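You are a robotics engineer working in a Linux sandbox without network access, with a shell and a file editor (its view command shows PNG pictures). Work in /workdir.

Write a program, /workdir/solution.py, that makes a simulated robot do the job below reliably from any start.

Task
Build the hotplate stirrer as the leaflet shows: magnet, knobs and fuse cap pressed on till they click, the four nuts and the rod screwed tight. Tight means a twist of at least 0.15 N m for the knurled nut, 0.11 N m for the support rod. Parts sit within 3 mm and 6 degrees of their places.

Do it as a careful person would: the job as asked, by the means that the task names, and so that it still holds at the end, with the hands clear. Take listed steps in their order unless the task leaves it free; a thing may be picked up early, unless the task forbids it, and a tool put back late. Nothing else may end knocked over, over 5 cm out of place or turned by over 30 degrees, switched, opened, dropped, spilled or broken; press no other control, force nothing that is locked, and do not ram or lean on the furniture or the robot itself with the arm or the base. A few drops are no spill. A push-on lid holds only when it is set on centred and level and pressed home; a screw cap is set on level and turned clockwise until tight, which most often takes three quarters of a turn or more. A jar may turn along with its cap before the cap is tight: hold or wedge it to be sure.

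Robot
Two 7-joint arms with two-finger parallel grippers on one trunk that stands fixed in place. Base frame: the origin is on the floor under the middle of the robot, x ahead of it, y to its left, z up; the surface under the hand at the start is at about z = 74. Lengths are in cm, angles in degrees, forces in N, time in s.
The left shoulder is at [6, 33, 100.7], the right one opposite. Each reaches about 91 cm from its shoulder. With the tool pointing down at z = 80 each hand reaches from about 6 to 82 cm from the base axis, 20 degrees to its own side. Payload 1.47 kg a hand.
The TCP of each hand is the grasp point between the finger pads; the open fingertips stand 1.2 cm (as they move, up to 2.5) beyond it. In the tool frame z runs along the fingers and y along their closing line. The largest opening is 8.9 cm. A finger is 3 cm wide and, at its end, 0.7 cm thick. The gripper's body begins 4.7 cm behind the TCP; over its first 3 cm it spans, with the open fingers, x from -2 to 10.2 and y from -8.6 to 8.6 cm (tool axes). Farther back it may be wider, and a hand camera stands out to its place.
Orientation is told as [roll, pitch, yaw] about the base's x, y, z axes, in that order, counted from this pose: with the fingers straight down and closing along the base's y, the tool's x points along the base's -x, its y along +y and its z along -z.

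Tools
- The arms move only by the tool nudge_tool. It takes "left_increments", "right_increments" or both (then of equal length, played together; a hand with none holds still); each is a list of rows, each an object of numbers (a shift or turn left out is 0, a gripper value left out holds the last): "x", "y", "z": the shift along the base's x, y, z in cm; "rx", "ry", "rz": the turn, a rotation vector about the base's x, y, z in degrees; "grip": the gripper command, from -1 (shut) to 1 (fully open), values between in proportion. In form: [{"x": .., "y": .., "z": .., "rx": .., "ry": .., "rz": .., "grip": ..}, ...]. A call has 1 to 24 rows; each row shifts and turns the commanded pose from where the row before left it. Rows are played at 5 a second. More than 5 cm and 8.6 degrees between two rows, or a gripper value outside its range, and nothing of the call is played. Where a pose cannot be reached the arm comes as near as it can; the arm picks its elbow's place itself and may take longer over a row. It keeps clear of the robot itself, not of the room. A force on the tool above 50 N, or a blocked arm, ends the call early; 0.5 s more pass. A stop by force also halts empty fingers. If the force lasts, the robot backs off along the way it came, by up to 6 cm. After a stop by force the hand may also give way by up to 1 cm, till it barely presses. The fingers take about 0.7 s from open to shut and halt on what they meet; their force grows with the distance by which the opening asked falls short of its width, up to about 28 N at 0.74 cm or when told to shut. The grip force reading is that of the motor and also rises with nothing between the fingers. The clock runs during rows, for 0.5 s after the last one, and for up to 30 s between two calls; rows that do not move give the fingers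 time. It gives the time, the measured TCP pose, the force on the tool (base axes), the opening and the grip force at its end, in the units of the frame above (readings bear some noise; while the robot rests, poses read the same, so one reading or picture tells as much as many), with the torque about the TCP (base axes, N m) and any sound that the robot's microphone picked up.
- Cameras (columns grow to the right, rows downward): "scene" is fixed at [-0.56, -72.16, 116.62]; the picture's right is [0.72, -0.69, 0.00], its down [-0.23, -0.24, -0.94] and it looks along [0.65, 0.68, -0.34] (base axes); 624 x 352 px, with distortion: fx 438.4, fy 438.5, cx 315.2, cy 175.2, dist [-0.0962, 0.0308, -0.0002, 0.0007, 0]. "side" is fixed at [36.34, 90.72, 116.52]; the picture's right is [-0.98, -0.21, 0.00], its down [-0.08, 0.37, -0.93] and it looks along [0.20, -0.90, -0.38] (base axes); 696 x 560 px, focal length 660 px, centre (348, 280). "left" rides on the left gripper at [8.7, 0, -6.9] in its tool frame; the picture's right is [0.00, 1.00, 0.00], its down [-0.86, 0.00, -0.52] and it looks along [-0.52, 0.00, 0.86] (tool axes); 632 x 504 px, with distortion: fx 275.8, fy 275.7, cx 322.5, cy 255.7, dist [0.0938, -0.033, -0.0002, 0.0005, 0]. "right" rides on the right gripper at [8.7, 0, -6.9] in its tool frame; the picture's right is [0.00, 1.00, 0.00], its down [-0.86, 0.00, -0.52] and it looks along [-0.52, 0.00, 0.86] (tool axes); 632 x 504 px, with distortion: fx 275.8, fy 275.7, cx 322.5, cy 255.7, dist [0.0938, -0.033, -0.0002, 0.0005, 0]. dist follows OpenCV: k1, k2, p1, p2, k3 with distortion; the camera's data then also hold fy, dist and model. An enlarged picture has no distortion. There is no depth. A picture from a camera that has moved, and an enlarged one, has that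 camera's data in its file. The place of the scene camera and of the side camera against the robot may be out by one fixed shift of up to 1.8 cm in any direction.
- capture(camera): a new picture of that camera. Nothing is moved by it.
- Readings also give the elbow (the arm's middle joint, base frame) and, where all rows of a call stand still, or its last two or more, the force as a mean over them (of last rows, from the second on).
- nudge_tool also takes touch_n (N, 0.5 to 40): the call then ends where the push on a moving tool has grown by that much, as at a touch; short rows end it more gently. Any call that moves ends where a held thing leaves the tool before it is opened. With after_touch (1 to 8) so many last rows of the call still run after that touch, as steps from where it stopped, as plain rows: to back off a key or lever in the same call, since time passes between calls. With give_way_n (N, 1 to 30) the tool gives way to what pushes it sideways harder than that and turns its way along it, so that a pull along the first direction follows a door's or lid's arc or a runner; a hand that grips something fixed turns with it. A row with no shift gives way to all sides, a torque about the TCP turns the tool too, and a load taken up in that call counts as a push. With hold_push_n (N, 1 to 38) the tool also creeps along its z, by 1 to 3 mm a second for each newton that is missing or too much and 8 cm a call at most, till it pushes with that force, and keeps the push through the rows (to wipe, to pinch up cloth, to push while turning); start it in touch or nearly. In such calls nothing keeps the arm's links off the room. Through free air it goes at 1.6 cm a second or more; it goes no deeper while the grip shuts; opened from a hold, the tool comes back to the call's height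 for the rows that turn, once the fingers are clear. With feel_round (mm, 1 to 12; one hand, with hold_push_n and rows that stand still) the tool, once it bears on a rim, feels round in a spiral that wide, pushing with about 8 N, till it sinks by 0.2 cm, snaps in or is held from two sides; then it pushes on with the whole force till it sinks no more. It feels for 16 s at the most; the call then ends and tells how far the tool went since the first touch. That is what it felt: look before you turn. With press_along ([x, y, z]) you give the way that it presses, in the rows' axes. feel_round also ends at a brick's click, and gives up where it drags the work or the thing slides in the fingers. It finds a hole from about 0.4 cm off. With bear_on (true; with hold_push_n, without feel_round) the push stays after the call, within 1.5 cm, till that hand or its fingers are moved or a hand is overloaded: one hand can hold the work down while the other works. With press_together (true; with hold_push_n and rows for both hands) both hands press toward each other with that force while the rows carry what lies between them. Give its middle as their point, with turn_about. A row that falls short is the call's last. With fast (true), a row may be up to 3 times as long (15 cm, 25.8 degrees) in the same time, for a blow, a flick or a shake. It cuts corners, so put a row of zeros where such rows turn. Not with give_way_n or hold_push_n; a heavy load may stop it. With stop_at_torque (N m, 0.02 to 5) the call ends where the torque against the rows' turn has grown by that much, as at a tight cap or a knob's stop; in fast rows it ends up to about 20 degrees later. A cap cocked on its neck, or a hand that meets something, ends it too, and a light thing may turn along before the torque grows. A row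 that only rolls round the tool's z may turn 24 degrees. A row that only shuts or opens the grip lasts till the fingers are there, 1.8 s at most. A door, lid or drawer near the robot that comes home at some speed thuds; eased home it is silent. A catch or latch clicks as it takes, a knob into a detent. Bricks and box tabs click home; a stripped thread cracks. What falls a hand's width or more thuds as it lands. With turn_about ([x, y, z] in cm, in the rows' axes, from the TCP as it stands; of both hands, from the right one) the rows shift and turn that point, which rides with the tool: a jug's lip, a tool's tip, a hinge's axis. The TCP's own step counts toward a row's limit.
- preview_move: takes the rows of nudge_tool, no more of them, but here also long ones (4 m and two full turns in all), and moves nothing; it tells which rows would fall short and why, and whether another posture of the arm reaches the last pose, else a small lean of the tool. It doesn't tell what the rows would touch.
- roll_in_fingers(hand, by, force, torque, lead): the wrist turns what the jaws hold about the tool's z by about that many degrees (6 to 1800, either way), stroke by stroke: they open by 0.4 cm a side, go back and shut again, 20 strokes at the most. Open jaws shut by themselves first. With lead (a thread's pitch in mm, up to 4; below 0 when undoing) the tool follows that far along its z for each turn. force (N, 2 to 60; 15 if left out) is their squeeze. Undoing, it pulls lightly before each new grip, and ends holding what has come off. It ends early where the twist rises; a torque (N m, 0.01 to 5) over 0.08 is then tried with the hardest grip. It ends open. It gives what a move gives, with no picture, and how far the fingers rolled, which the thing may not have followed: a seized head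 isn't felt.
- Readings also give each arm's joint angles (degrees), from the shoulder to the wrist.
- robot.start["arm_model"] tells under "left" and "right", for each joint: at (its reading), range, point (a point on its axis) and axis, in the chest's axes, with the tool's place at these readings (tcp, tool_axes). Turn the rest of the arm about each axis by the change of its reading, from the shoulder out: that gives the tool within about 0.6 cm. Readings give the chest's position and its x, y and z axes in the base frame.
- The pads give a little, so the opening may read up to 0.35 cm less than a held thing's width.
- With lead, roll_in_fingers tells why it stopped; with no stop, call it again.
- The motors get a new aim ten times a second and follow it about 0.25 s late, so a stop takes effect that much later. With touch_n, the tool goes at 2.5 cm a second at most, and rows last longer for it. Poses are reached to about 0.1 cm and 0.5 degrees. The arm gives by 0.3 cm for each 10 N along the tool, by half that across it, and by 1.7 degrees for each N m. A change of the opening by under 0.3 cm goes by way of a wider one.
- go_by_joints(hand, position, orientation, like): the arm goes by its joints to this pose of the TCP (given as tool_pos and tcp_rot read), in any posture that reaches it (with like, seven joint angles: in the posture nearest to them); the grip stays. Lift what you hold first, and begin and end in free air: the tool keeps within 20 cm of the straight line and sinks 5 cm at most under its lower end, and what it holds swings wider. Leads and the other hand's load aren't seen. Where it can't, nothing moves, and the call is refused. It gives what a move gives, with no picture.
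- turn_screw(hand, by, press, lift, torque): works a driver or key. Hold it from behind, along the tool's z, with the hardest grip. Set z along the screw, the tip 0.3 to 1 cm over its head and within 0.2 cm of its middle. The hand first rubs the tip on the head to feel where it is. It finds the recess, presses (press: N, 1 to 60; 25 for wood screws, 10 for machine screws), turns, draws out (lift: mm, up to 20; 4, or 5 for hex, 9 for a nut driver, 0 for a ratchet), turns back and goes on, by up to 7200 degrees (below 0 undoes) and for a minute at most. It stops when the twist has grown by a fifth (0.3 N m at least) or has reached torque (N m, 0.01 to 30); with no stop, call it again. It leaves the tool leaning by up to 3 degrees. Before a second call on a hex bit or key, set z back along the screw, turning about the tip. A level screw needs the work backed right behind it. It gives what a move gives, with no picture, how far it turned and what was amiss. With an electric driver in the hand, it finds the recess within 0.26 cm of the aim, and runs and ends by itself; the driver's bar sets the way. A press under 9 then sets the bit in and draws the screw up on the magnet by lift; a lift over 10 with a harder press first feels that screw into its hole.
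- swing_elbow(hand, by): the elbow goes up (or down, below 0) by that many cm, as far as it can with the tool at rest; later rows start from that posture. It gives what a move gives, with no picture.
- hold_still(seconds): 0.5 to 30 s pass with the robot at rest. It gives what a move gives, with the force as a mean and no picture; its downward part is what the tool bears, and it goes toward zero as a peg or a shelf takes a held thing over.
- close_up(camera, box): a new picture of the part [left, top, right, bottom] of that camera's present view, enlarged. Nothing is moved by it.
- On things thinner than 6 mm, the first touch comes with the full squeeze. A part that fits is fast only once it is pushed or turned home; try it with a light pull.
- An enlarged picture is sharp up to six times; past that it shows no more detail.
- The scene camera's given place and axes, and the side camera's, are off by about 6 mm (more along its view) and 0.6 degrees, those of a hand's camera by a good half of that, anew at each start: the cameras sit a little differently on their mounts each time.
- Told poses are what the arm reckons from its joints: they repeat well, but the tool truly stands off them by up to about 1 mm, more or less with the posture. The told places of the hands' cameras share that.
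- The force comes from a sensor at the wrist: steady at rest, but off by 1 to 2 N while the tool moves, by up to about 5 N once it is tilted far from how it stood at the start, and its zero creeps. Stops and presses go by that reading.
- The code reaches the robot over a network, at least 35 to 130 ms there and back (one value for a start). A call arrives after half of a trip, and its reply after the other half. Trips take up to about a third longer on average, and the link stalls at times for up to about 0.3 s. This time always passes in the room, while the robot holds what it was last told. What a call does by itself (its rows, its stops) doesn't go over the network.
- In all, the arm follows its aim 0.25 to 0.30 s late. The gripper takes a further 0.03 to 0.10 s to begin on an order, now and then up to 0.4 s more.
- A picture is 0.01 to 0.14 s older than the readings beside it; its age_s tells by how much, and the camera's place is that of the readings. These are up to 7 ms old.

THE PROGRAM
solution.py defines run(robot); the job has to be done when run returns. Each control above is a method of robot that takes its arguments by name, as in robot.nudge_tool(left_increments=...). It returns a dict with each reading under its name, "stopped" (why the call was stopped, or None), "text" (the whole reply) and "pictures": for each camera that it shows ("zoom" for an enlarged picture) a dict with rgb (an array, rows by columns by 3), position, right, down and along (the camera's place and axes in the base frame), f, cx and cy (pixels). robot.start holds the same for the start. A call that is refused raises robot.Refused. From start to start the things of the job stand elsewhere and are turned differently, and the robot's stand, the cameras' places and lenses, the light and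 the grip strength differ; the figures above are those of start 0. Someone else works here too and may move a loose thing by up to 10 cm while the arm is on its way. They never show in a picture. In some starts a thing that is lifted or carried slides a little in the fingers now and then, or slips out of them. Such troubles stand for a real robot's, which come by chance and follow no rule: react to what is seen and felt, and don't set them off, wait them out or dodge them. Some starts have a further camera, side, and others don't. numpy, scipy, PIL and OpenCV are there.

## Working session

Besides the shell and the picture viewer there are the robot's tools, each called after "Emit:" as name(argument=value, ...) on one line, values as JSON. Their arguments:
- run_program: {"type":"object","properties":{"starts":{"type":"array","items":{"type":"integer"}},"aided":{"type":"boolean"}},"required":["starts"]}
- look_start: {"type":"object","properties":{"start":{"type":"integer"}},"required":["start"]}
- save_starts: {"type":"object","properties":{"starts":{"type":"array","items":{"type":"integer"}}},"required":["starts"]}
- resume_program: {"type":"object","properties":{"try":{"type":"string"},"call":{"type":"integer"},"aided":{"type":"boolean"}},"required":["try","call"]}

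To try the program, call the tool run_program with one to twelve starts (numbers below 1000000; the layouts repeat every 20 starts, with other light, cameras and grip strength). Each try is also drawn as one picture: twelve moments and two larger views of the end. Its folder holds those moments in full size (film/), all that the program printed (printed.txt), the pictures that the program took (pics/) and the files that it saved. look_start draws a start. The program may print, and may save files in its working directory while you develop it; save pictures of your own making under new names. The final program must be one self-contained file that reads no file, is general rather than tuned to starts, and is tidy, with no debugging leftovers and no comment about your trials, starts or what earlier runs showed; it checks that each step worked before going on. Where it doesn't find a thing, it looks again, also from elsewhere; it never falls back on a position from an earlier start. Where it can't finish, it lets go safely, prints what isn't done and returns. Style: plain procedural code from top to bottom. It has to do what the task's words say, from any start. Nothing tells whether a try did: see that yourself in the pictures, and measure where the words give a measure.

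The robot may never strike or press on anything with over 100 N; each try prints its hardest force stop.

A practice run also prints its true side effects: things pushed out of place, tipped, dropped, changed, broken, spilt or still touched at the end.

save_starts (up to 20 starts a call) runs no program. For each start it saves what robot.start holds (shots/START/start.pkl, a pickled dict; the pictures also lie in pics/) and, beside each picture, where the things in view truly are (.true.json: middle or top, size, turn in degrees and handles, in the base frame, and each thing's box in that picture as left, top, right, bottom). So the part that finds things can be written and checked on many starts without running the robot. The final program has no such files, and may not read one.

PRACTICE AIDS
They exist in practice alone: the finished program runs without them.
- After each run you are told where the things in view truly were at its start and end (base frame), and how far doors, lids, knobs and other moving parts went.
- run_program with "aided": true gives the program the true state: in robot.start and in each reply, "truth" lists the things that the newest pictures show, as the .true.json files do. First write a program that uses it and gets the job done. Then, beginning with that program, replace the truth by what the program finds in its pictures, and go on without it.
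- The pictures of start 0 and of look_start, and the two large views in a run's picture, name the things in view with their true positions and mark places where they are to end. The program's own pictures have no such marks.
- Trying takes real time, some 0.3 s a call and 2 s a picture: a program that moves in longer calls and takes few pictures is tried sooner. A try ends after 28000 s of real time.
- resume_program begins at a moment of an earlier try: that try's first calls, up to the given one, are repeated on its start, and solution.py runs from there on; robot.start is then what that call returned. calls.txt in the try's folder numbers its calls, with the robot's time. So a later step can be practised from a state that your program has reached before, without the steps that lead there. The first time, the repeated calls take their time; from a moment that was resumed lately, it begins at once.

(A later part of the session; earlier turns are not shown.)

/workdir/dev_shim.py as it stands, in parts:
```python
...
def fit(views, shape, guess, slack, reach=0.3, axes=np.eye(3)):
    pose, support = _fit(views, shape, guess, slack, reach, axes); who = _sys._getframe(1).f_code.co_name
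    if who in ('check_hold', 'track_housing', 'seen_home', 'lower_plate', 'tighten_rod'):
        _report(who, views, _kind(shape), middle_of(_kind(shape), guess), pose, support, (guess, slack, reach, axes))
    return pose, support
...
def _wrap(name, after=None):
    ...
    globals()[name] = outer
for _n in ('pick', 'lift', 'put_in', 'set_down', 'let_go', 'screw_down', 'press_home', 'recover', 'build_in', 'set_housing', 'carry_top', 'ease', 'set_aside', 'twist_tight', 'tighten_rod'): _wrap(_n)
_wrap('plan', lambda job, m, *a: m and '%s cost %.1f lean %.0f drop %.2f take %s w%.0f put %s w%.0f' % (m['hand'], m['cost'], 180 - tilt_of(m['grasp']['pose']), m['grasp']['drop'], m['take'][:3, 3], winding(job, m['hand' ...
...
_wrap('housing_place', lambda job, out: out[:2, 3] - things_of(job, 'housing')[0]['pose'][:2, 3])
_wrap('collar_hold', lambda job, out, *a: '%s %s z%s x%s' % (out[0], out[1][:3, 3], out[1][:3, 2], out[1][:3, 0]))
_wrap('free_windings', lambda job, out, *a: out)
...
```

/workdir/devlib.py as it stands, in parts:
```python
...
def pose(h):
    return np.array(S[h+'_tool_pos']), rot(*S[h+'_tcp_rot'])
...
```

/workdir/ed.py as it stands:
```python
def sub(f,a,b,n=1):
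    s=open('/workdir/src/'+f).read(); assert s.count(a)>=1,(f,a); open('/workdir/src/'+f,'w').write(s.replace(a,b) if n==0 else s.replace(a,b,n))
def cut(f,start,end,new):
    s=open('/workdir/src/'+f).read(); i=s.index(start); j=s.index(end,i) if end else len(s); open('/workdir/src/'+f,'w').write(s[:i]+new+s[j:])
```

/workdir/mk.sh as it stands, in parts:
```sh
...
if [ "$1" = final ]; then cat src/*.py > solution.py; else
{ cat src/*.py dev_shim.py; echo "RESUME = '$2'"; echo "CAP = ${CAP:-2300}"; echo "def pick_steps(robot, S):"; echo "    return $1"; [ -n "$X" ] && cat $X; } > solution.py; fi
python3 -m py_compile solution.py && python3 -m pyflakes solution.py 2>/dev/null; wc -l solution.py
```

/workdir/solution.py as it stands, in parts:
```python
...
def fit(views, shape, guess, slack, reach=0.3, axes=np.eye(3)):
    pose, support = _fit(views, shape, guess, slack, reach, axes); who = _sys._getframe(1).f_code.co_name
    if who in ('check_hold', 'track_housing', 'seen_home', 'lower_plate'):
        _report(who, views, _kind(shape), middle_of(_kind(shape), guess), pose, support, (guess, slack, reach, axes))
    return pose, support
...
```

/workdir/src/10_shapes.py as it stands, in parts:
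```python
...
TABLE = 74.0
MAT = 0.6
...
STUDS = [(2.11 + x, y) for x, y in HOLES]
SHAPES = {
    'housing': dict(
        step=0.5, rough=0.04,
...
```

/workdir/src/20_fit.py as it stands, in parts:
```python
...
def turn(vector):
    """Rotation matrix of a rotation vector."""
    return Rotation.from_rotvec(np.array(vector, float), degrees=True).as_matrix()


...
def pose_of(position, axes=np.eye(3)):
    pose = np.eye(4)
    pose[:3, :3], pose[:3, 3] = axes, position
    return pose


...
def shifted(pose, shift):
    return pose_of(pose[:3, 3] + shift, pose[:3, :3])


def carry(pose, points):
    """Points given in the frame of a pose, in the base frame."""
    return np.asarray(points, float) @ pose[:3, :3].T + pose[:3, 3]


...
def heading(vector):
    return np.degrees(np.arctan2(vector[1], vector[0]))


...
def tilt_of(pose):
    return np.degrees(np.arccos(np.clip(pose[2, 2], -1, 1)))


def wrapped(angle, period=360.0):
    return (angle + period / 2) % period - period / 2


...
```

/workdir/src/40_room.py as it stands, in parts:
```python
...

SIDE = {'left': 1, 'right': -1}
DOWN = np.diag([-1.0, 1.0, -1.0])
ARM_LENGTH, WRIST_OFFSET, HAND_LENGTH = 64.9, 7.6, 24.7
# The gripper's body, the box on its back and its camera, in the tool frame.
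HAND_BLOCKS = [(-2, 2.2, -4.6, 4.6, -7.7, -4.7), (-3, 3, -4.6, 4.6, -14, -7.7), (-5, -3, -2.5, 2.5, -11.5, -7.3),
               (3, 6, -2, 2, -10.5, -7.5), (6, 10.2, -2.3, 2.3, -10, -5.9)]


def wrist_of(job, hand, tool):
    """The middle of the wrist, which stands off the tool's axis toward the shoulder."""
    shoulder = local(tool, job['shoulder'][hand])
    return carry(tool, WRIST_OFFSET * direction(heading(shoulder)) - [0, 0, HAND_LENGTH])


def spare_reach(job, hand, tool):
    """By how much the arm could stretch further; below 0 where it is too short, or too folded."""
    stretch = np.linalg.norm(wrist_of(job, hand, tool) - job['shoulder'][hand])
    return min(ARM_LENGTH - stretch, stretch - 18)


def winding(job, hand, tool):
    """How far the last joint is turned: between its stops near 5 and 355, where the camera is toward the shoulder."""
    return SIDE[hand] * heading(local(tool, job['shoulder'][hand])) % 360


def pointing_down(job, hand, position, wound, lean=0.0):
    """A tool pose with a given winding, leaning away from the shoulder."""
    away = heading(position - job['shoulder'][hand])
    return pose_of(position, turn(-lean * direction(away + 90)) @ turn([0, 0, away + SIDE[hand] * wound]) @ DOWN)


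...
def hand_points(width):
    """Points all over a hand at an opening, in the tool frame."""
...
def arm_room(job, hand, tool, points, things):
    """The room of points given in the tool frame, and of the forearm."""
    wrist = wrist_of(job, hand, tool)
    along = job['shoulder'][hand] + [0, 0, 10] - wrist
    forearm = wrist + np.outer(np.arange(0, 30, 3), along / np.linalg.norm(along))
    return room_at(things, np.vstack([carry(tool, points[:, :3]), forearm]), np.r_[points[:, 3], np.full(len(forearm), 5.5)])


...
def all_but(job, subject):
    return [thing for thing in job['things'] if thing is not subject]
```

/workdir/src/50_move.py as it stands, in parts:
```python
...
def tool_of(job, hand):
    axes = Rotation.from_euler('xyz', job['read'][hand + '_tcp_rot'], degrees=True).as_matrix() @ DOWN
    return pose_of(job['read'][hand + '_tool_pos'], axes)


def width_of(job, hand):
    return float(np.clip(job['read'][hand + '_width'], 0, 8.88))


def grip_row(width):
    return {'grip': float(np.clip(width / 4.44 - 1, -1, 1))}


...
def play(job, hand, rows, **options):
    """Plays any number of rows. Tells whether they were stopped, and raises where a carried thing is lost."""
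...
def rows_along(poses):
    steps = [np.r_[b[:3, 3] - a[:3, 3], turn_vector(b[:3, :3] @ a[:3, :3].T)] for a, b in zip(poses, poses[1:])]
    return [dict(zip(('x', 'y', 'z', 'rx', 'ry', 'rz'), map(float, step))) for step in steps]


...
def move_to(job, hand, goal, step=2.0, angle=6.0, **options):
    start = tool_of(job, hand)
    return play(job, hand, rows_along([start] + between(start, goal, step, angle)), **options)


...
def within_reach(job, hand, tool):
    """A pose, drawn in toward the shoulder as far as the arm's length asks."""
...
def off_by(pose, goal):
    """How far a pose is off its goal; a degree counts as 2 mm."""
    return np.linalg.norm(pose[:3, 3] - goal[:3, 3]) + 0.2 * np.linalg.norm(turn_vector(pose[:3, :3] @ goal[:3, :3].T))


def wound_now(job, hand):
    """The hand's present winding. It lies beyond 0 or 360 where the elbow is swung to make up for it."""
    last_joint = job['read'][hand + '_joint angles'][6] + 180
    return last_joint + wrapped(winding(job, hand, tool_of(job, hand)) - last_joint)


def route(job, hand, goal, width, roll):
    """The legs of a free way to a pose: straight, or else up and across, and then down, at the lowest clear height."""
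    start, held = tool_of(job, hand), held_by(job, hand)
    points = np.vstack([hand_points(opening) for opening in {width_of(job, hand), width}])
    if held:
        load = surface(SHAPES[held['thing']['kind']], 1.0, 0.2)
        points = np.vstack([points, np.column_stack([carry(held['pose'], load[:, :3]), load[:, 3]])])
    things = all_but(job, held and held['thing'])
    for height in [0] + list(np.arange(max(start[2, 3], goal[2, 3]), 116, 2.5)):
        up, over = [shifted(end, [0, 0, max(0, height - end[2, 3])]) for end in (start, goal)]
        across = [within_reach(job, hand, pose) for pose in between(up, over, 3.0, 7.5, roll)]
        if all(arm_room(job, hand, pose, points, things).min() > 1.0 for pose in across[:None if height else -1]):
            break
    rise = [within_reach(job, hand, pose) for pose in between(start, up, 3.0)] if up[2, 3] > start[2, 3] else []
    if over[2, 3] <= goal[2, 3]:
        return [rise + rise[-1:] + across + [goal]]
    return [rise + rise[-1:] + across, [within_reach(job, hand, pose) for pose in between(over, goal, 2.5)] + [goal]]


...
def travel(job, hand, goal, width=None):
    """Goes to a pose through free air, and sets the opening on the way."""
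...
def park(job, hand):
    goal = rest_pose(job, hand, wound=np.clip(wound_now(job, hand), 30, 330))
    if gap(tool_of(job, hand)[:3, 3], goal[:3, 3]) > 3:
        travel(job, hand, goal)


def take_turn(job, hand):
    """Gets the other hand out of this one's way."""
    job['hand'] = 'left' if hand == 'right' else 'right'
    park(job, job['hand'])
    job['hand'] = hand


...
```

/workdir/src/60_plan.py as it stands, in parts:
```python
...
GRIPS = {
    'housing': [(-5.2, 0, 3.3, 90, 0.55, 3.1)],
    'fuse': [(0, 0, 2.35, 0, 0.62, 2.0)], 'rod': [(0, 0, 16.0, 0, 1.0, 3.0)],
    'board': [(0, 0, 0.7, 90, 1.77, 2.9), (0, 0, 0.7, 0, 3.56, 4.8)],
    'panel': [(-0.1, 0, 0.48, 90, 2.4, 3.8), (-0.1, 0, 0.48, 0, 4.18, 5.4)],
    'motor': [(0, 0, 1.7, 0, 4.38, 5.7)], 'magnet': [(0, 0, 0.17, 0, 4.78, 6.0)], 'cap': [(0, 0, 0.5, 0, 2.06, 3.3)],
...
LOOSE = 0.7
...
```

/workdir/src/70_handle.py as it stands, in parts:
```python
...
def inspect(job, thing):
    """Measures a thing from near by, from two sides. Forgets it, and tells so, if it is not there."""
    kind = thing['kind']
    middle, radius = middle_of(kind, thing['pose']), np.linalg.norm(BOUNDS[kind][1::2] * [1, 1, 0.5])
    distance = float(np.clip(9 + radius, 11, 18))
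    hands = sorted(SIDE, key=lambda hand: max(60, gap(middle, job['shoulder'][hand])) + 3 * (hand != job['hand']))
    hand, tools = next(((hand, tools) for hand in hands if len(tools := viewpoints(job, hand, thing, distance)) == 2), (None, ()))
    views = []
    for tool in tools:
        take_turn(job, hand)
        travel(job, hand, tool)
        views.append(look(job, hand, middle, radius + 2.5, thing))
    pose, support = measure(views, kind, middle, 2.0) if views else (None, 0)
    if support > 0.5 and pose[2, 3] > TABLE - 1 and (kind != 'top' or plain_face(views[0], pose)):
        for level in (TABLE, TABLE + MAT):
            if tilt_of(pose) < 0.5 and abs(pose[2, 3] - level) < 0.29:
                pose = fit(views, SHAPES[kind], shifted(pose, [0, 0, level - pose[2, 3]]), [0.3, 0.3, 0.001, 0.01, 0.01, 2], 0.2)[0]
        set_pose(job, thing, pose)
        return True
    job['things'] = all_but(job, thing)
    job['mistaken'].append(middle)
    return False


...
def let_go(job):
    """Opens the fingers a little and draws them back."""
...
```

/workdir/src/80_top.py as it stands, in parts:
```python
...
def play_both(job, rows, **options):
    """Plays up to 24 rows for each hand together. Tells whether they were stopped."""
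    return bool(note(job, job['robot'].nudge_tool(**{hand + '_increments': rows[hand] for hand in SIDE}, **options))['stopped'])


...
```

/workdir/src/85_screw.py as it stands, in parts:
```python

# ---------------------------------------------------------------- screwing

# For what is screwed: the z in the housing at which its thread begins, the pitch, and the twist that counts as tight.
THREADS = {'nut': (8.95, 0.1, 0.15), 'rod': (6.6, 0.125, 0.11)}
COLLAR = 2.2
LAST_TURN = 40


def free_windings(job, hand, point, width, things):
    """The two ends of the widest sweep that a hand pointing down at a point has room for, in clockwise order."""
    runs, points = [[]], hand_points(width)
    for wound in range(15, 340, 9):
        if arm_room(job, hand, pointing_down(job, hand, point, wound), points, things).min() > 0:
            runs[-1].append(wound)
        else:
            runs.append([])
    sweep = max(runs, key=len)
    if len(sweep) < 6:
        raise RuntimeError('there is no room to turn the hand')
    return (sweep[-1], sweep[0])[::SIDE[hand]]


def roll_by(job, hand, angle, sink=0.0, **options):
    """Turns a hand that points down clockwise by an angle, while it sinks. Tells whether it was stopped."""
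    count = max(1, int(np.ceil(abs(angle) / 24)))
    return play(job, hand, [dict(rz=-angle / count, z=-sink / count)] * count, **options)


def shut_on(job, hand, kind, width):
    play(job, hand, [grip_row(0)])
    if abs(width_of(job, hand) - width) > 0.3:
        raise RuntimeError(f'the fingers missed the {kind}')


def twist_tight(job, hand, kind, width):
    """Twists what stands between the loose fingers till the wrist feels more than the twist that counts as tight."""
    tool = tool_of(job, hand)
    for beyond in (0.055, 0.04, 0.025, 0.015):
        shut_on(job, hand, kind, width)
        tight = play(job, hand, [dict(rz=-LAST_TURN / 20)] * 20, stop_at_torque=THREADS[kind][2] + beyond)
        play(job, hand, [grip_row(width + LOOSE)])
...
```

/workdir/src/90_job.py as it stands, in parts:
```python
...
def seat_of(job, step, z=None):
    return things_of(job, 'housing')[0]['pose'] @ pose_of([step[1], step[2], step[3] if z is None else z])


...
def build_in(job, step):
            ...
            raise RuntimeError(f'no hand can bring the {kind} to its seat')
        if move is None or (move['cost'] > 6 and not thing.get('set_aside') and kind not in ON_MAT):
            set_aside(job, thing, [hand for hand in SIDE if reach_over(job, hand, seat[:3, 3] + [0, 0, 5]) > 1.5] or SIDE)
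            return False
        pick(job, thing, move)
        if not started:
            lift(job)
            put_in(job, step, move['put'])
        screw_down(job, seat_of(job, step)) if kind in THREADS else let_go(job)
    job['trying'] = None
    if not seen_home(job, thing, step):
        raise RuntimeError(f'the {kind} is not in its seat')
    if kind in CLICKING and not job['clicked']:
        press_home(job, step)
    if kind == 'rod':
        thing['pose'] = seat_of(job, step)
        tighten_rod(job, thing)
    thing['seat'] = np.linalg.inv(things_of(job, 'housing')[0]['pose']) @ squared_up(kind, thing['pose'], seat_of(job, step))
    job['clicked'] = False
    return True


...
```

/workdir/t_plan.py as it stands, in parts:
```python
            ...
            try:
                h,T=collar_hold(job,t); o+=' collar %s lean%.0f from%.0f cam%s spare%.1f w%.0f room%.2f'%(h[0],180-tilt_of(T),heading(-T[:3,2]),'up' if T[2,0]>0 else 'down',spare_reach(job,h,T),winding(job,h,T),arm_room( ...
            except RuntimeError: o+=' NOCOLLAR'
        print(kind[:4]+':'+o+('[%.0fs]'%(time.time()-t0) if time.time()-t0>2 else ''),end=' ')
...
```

View /workdir/tmp/m.png

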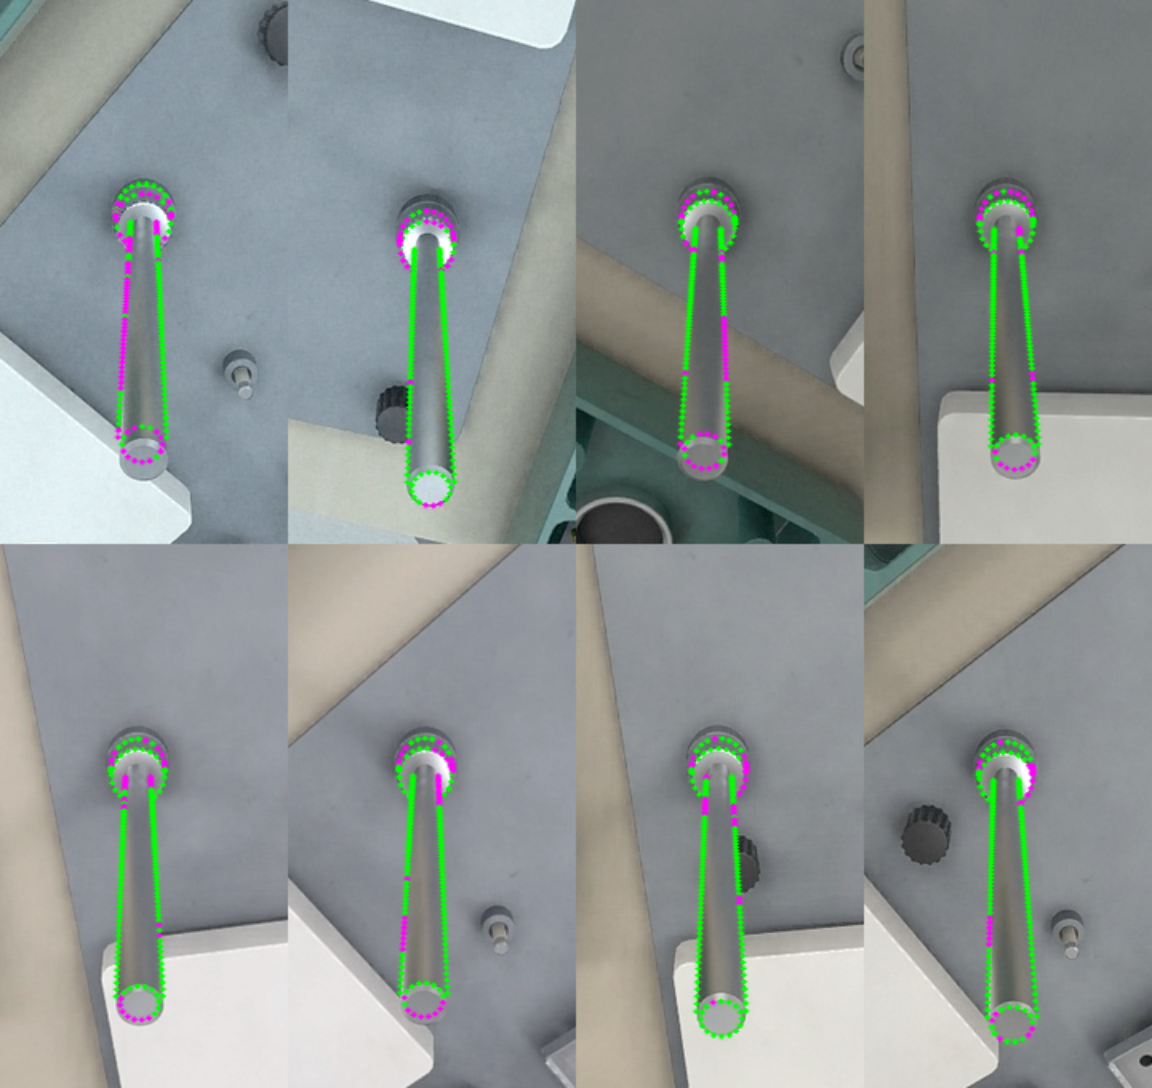

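```bash
cd /workdir; python3 - <<'E'
from ed import *
open('src/85_screw.py','w').write('''

# ---------------------------------------------------------------- screwing

# For what is screwed: the z in the housing at which its thread begins, the pitch, and the twist that counts as tight.
THREADS = {'nut': (8.95, 0.1, 0.15), 'rod': (6.6, 0.125, 0.11)}
LAST_TURN = 30


def free_windings(job, hand, point, width, things):
    """The two ends of the widest sweep that a hand pointing down at a point has room for, in clockwise order."""
    runs, points = [[]], hand_points(width)
    for wound in range(15, 340, 9):
        if arm_room(job, hand, pointing_down(job, hand, point, wound), points, things).min() > 0:
            runs[-1].append(wound)
        else:
            runs.append([])
    sweep = max(runs, key=len)
    if len(sweep) < 7:
        raise RuntimeError('there is no room to turn the hand')
    return (sweep[-1], sweep[0])[::SIDE[hand]]


def roll_by(job, hand, angle, sink=0.0, **options):
    """Turns a hand that points down clockwise by an angle, while it sinks. Tells whether it was stopped."""
    count = max(1, int(np.ceil(abs(angle) / 24)))
    return play(job, hand, [dict(rz=-angle / count, z=-sink / count)] * count, **options)


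def shut_on(job, hand, kind):
    play(job, hand, [grip_row(0)])
    if abs(width_of(job, hand) - GRIPS[kind][0][4]) > 0.3:
        raise RuntimeError(f'the fingers missed the {kind}')


def loosen(job, hand, kind):
    play(job, hand, [grip_row(GRIPS[kind][0][4] + LOOSE)])


def screw_down(job, seat):
    """Turns the held thing down its thread, stroke by stroke, till it is stiff. The fingers end loose round it."""
    hand, held = job['hand'], job['held']
    kind, foot, tool = held['thing']['kind'], held['thing']['pose'][:3, 3], tool_of(job, hand)
    pitch, depth, top = THREADS[kind][1], max(0, foot[2] - seat[2, 3]), np.r_[foot[:2], tool[2, 3]]
    start, end = free_windings(job, hand, top - [0, 0, depth - 0.1], held['width'] + LOOSE, all_but(job, held['thing']))
    if kind == 'rod':
        # The rod must not be let go before its thread has caught.
        angles = np.arange(0, max(9, SIDE[hand] * (wound_now(job, hand) - end)), 8)
        stroke = [pose_of(foot, turn([0, 0, -angle])) @ shifted(tool, -foot - [0, 0, pitch * angle / 360]) for angle in angles]
        play(job, hand, rows_along(stroke), stop_at_torque=0.06)
    job['held'], turned, stiff = None, 0, 0
    while True:
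        loosen(job, hand, kind)
        if SIDE[hand] * (wound_now(job, hand) - end) < LAST_TURN + 20:
            roll_by(job, hand, SIDE[hand] * (wound_now(job, hand) - start))
        wound = wound_now(job, hand)
        goal = pointing_down(job, hand, top - [0, 0, min(depth, pitch * turned / 360)], wound)
        if off_by(tool_of(job, hand), goal) > 0.25:
            move_to(job, hand, goal)
        if stiff == 2 or turned > 3200:
            return
        shut_on(job, hand, kind)
        sweep = SIDE[hand] * (wound - end)
        stiff = stiff + 1 if roll_by(job, hand, sweep, pitch * sweep / 360, stop_at_torque=0.06) else 0
        turned += max(20, SIDE[hand] * (wound - wound_now(job, hand)))


def tighten_nut(job):
    """Twists the nut with the hardest grip till the wrist feels more than the twist that counts as tight."""
    hand = job['hand']
    tool = tool_of(job, hand)
    for beyond in (0.055, 0.04, 0.025, 0.015):
        shut_on(job, hand, 'nut')
        if play(job, hand, [dict(rz=-2.0)] * 24, stop_at_torque=THREADS['nut'][2] + beyond):
            return
        loosen(job, hand, 'nut')
        move_to(job, hand, tool)
    raise RuntimeError('the nut does not get tight')


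def helping_pose(job, hand, rod):
    """The pose with which a hand best leans in to take the rod by its middle."""
    points, best = hand_points(3.0), (np.inf, None)
    for way, lean, height in product(range(0, 360, 10), (50, 60, 70), (8.5, 10, 11.5)):
        place = carry(rod['pose'], [0, 0, height])
        tools = [pose_of(place, turn([0, 0, way - angle]) @ turn([0, -lean, 0]) @ DOWN) for angle in (0, LAST_TURN)]
        tools += [tools[0] @ pose_of([0, 0, -back]) for back in (5, 12)]
        spare, wound = np.array([(spare_reach(job, hand, tool), winding(job, hand, tool)) for tool in tools]).T
        aside = abs(wrapped(way - LAST_TURN / 2 - heading(place - job['shoulder'][hand])))
        failures = sum(other == hand and off_by(tools[0], pose) < 5 for other, pose in job['failed'])
        cost = aside / 30 + abs(lean - 60) / 40 + 0.3 * max(0, 6 - spare.min()) + 2 * failures
        if cost < best[0] and spare.min() > 1.5 and np.abs(wound - 180).max() < 160 and np.ptp(wound) < 90:
            room = min(arm_room(job, hand, tool, points, all_but(job, rod)).min() for tool in tools)
            best = min(best, (cost + 2 - room if room > 0.3 else np.inf, tools[0]), key=first)
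    if best[1] is None:
        raise RuntimeError('there is no room for a second hand at the rod')
    return best[1]


def twist_felt(job):
    """The twist about the vertical that both wrists feel together."""
    return sum(job['read'][hand + '_torque'][2] for hand in SIDE)


def tighten_rod(job, rod):
    """One hand slips on the smooth rod before it is tight, so the other takes it lower down and both twist it."""
    upper = job['hand']
    lower = 'left' if upper == 'right' else 'right'
    roll_by(job, upper, SIDE[upper] * (wound_now(job, upper) - 180) - LAST_TURN / 2)
    move_to(job, upper, pointing_down(job, upper, carry(rod['pose'], [0, 0, 20.6]), wound_now(job, upper)))
    job['things'].append(dict(kind='hand', pose=tool_of(job, upper)))
    try:
        tool = helping_pose(job, lower, rod)
        job['trying'] = (lower, tool)
        travel(job, lower, tool @ pose_of([0, 0, -12]), 3.0)
        move_to(job, lower, tool @ pose_of([0, 0, -5]))
        if move_to(job, lower, tool, 0.5, touch_n=5) or off_by(tool_of(job, lower), tool) > 1:
            raise RuntimeError('the second hand did not get to the rod')
        for _ in range(4):
            idle = twist_felt(job)
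            for hand in SIDE:
                shut_on(job, hand, 'rod')
            play_both(job, {hand: [dict(rz=-LAST_TURN / 20)] * 20 for hand in SIDE})
            twist = twist_felt(job)
            play_both(job, {hand: [grip_row(2.5)] + [dict(rz=LAST_TURN / 4)] * 4 for hand in SIDE})
            if twist - (idle + twist_felt(job)) / 2 > THREADS['rod'][2] + 0.015:
                return
        raise RuntimeError('the rod does not get tight')
    finally:
        loosen(job, lower, 'rod')
        move_to(job, lower, within_reach(job, lower, tool_of(job, lower) @ pose_of([0, 0, -12])))
        park(job, lower)
        job['things'].pop()
''')
sub('90_job.py',"""        screw_down(job, seat_of(job, step)) if kind in THREADS else let_go(job)
""","""        if kind in THREADS:
            screw_down(job, seat_of(job, step))
            thing['pose'][2, 3] = home[2, 3]
            tighten_nut(job) if kind == 'nut' else tighten_rod(job, thing)
        let_go(job)
""")
sub('90_job.py',"""    if kind == 'rod':
        thing['pose'] = seat_of(job, step)
        tighten_rod(job, thing)
""","")
cut('40_room.py',"# The gripper's body","\n\ndef wrist_of","")
sub('10_shapes.py',"SHAPES = {\n","""# The gripper's body, the box on its back and its camera, in the tool frame.
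HAND_BLOCKS = [(-2, 2.2, -4.6, 4.6, -7.7, -4.7), (-3, 3, -4.6, 4.6, -14, -7.7), (-5, -3, -2.5, 2.5, -11.5, -7.3),
               (3, 6, -2, 2, -10.5, -7.5), (6, 10.2, -2.3, 2.3, -10, -5.9)]
SHAPES = {
    'hand': dict(blocks=HAND_BLOCKS + [(-1.6, 1.6, -3.8, 3.8, -3, 2.6), (-1.3, 1.3, -5.5, 5.5, -6.5, -2.4)],
                 posts=[(0, 0, 5.2, -30, -14)]),
""")
sub('70_handle.py',"""        for level in (TABLE, TABLE + MAT):
            if tilt_of(pose) < 0.5 and abs(pose[2, 3] - level) < 0.29:""","""        for level, near in [(TABLE + MAT, 1.3)] if kind == 'rod' else [(TABLE, 0.29), (TABLE + MAT, 0.29)]:
            if tilt_of(pose) < 0.5 and abs(pose[2, 3] - level) < near:""")
s=open('dev_shim.py').read()
s=s.replace("'twist_tight', 'tighten_rod')","'tighten_nut', 'tighten_rod')").replace("'lower_plate', 'tighten_rod')","'lower_plate')").replace("_wrap('collar_hold', lambda job, out, *a: '%s %s z%s x%s' % (out[0], out[1][:3, 3], out[1][:3, 2], out[1][:3, 0]))","_wrap('helping_pose', lambda job, out, *a: '%s z%s x%s' % (out[:3, 3], out[:3, 2], out[:3, 0]))")
open('dev_shim.py','w').write(s)
s=open('t_plan.py').read()
a=s.index("                h,T=collar_hold"); b=s.index("            except RuntimeError: o+=' NOCOLLAR'")
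s=s[:a]+"""                u=m['hand']; h='left' if u=='right' else 'right'; job['things'].append(dict(kind='hand',pose=pointing_down(job,u,carry(t['pose'],[0,0,20.6]),180+15*SIDE[u])))
                T=helping_pose(job,h,t); o+=' help %s z%.1f lean%.0f from%.0f(sh%.0f) spare%.1f w%.0f room%.2f hand%.2f'%(h[0],T[2,3],180-tilt_of(T),heading(-T[:3,2]),heading(job['shoulder'][h]-T[:3,3]),spare_reach(job,h,T),winding(job,h,T),arm_room(job,h,T,hand_points(3.1),all_but(job,t)[:-1]).min(),arm_room(job,h,T,hand_points(3.1),job['things'][-1:]).min())
"""+s[b:]
open('t_plan.py','w').write(s)
E
python3 t_plan.py 0 1 2 4 7 8 10 11 13 14 15 16 | grep -o "^start [0-9]* housing [^]]*]\|-> [^]]*]\|rod:.*" | paste - - -
```

```text
start 0 housing [56.  2.]	-> [-8. -1.]	rod:l0.9(339, 15) help r z91.3 lean60 from-170(sh-144) spare22.5 w54 room0.97 hand0.32 
start 1 housing [63.  8.]	-> [-12.   -1.5]	rod:l0.9(339, 15) help r z91.3 lean60 from-170(sh-142) spare16.8 w55 room0.97 hand0.66 
start 2 housing [58.6  1.5]	-> [-8.  0.]	rod:l0.9(339, 15) help r z91.3 lean60 from-170(sh-145) spare20.3 w52 room0.97 hand0.40 
start 4 housing [45.9 -3.1]	-> [-3.  -0.5]	rod:l0.8(339, 15) help r z91.3 lean60 from-180(sh-145) spare19.4 w65 room0.97 hand0.55 
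start 7 housing [67.3 -7.4]	-> [-12.   -3.5]	rod:r2.6(15, 339) help l z88.3 lean70 from130(sh147) spare17.8 w299 room2.00 hand1.96 
start 8 housing [57.9  2.6]	-> [-2.  1.]	rod:l1.4(339, 15) help r z91.3 lean60 from-170(sh-145) spare14.5 w51 room0.97 hand0.68 
start 10 housing [54.7 -8.1]	-> [-8.  -1.5]	rod:l0.9(339, 15) help r z91.3 lean60 from-180(sh-151) spare18.1 w58 room0.97 hand0.39 
start 11 housing [53.3  8. ]	-> [-9.  -1.5]	rod:l0.9(339, 15) help r z91.3 lean60 from-170(sh-137) spare20.7 w61 room0.97 hand0.57 
start 13 housing [62.1 -2.4]	-> [-6. -1.]	rod:l0.9(339, 15) help r z88.3 lean70 from-110(sh-149) spare6.8 w271 room2.00 hand1.90 
start 14 housing [53.5 -2.7]	-> [-4.  -0.5]	rod:l0.9(339, 15) help r z91.3 lean60 from-180(sh-148) spare22.7 w61 room0.97 hand0.76 
start 15 housing [61.9  2.8]	-> [-11.   -0.5]	rod:l0.9(339, 15) help r z91.3 lean60 from-170(sh-145) spare19.6 w52 room0.97 hand0.45 
start 16 housing [60.4  3.5]	-> [-9.  -2.5]	rod:l0.9(339, 15) help r z91.3 lean60 from-170(sh-145) spare19.8 w51 room0.97 hand0.43 
```

```bash
cd /workdir; python3 - <<'E'
from ed import *
sub('40_room.py',"SIDE = {'left': 1, 'right': -1}\n","SIDE = {'left': 1, 'right': -1}\nOTHER = {'left': 'right', 'right': 'left'}\n")
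sub('50_move.py',"    things = all_but(job, held and held['thing'])\n    for height","    things = all_but(job, held and held['thing']) + [dict(kind='hand', pose=tool_of(job, OTHER[hand]))]\n    for height")
sub('50_move.py',"""    job['hand'] = 'left' if hand == 'right' else 'right'
    park(job, job['hand'])""","""    job['hand'] = OTHER[hand]
    park(job, OTHER[hand])""")
sub('85_screw.py',"""    points, best = hand_points(3.0), (np.inf, None)
""","""    points, best = hand_points(3.0), (np.inf, None)
    things = all_but(job, rod) + [dict(kind='hand', pose=tool_of(job, OTHER[hand]))]
""")
sub('85_screw.py',"way - LAST_TURN / 2 - heading(","way - LAST_TURN / 2 + 30 * SIDE[hand] - heading(")
sub('85_screw.py',"points, all_but(job, rod)).min() for tool in tools)","points, things).min() for tool in tools)")
sub('85_screw.py',"(cost + 2 - room if room","(cost + 2 * (2 - room) if room")
sub('85_screw.py',"""    upper = job['hand']
    lower = 'left' if upper == 'right' else 'right'
""","""    upper, lower = job['hand'], OTHER[job['hand']]
""")
sub('85_screw.py',"""    job['things'].append(dict(kind='hand', pose=tool_of(job, upper)))
    try:
        tool = helping_pose(job, lower, rod)
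        job['trying'] = (lower, tool)
""","""    tool = helping_pose(job, lower, rod)
    job['trying'] = (lower, tool)
    try:
""")
sub('85_screw.py',"        job['things'].pop()\n","")
s=open('t_plan.py').read()
s=s.replace("job['things'].append(dict(kind='hand',pose=pointing_down(job,u,carry(t['pose'],[0,0,20.6]),180+15*SIDE[u])))","U=pointing_down(job,u,carry(t['pose'],[0,0,20.6]),180+15*SIDE[u]); job['read'][u+'_tool_pos']=U[:3,3]; job['read'][u+'_tcp_rot']=Rotation.from_matrix(U[:3,:3]@DOWN).as_euler('xyz',degrees=True)")
s=s.replace("all_but(job,t)[:-1]","all_but(job,t)").replace("job['things'][-1:]","[dict(kind='hand',pose=U)]")
open('t_plan.py','w').write(s)
E
python3 t_plan.py 0 1 2 4 7 8 10 11 13 14 15 16 | grep -o "^start [0-9]* housing [^]]*]\|-> [^]]*]\|rod:.*" | paste - - -
```

```text
start 0 housing [56.  2.]	-> [-8. -1.]	rod:l0.9(339, 15) help r z91.3 lean60 from-180(sh-144) spare20.8 w65 room0.97 hand0.93 
start 1 housing [63.  8.]	-> [-12.   -1.5]	rod:l0.9(339, 15) help r z91.3 lean60 from-170(sh-142) spare16.8 w55 room0.97 hand0.66 
start 2 housing [58.6  1.5]	-> [-8.  0.]	rod:l0.9(339, 15) help r z91.3 lean60 from-170(sh-145) spare20.3 w52 room0.97 hand0.40 
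start 4 housing [45.9 -3.1]	-> [-3.  -0.5]	rod:l0.8(339, 15) help r z91.3 lean60 from-180(sh-145) spare19.4 w65 room0.97 hand0.55 
start 7 housing [67.3 -7.4]	-> [-12.   -3.5]	rod:r2.6(15, 339) help l z88.3 lean70 from130(sh147) spare17.8 w299 room2.00 hand1.96 
start 8 housing [57.9  2.6]	-> [-2.  1.]	rod:l1.4(339, 15) help r z91.3 lean60 from-170(sh-145) spare14.5 w51 room0.97 hand0.68 
start 10 housing [54.7 -8.1]	-> [-8.  -1.5]	rod:l0.9(339, 15) help r z91.3 lean60 from-180(sh-151) spare18.1 w58 room0.97 hand0.39[2s] 
start 11 housing [53.3  8. ]	-> [-9.  -1.5]	rod:l0.9(339, 15) help r z91.3 lean60 from-170(sh-137) spare20.7 w61 room0.97 hand0.57 
start 13 housing [62.1 -2.4]	-> [-6. -1.]	rod:l0.9(339, 15) help r z88.3 lean70 from-80(sh-149) spare17.8 w262 room2.00 hand1.93 
start 14 housing [53.5 -2.7]	-> [-4.  -0.5]	rod:l0.9(339, 15) help r z91.3 lean60 from-180(sh-148) spare22.7 w61 room0.97 hand0.76 
start 15 housing [61.9  2.8]	-> [-11.   -0.5]	rod:l0.9(339, 15) help r z91.3 lean60 from-170(sh-145) spare19.6 w52 room0.97 hand0.45 
start 16 housing [60.4  3.5]	-> [-9.  -2.5]	rod:l0.9(339, 15) help r z91.3 lean60 from-170(sh-145) spare19.8 w51 room0.97 hand0.43 
```

```bash
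cd /workdir; ls; wc -l src/*; cat mk.sh; cat tr.sh
```

```text
__pycache__
bundle.py
dev_shim.py
devlib.py
ds.py
ed.py
fitlib.py
kin.py
mk.sh
mont.py
mounts.pkl
pics
protolib.py
runs
shots
solution.py
src
start0
t_branch.py
t_col.py
t_col2.py
t_find.py
t_find2.py
t_fing0.py
t_fing1.py
t_furn.py
t_map.py
t_o1.py
t_o2.py
t_o3.py
t_obj.py
t_plan.py
t_top.py
t_top2.py
tmp
tr.sh
tri.py
truth.py
   11 src/00_head.py
   95 src/10_shapes.py
  267 src/20_fit.py
  242 src/30_find.py
   98 src/40_room.py
  224 src/50_move.py
  159 src/60_plan.py
  202 src/70_handle.py
  131 src/80_top.py
  131 src/85_screw.py
  191 src/90_job.py
 1751 total
#!/bin/bash
# usage: [CAP=secs] [X=extra.py] mk.sh 'python expr of steps' [resume.pkl]   (dev build)   |   mk.sh final
cd /workdir
if [ "$1" = final ]; then cat src/*.py > solution.py; else
{ cat src/*.py dev_shim.py; echo "RESUME = '$2'"; echo "CAP = ${CAP:-2300}"; echo "def pick_steps(robot, S):"; echo "    return $1"; [ -n "$X" ] && cat $X; } > solution.py; fi
python3 -m py_compile solution.py && python3 -m pyflakes solution.py 2>/dev/null; wc -l solution.py
#!/bin/bash
# summary of a run's traces: tr.sh 017
for d in /workdir/runs/$1_start*; do echo "== $(basename $d): $(grep -c DONE $d/trace.txt) done; $(tail -1 $d/printed.txt)"; grep -h "TROUBLE\|REFUSED" $d/trace.txt | cut -c1-${2:-170}; grep -A6 Traceback $d/printed.txt | tail -3; done
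```

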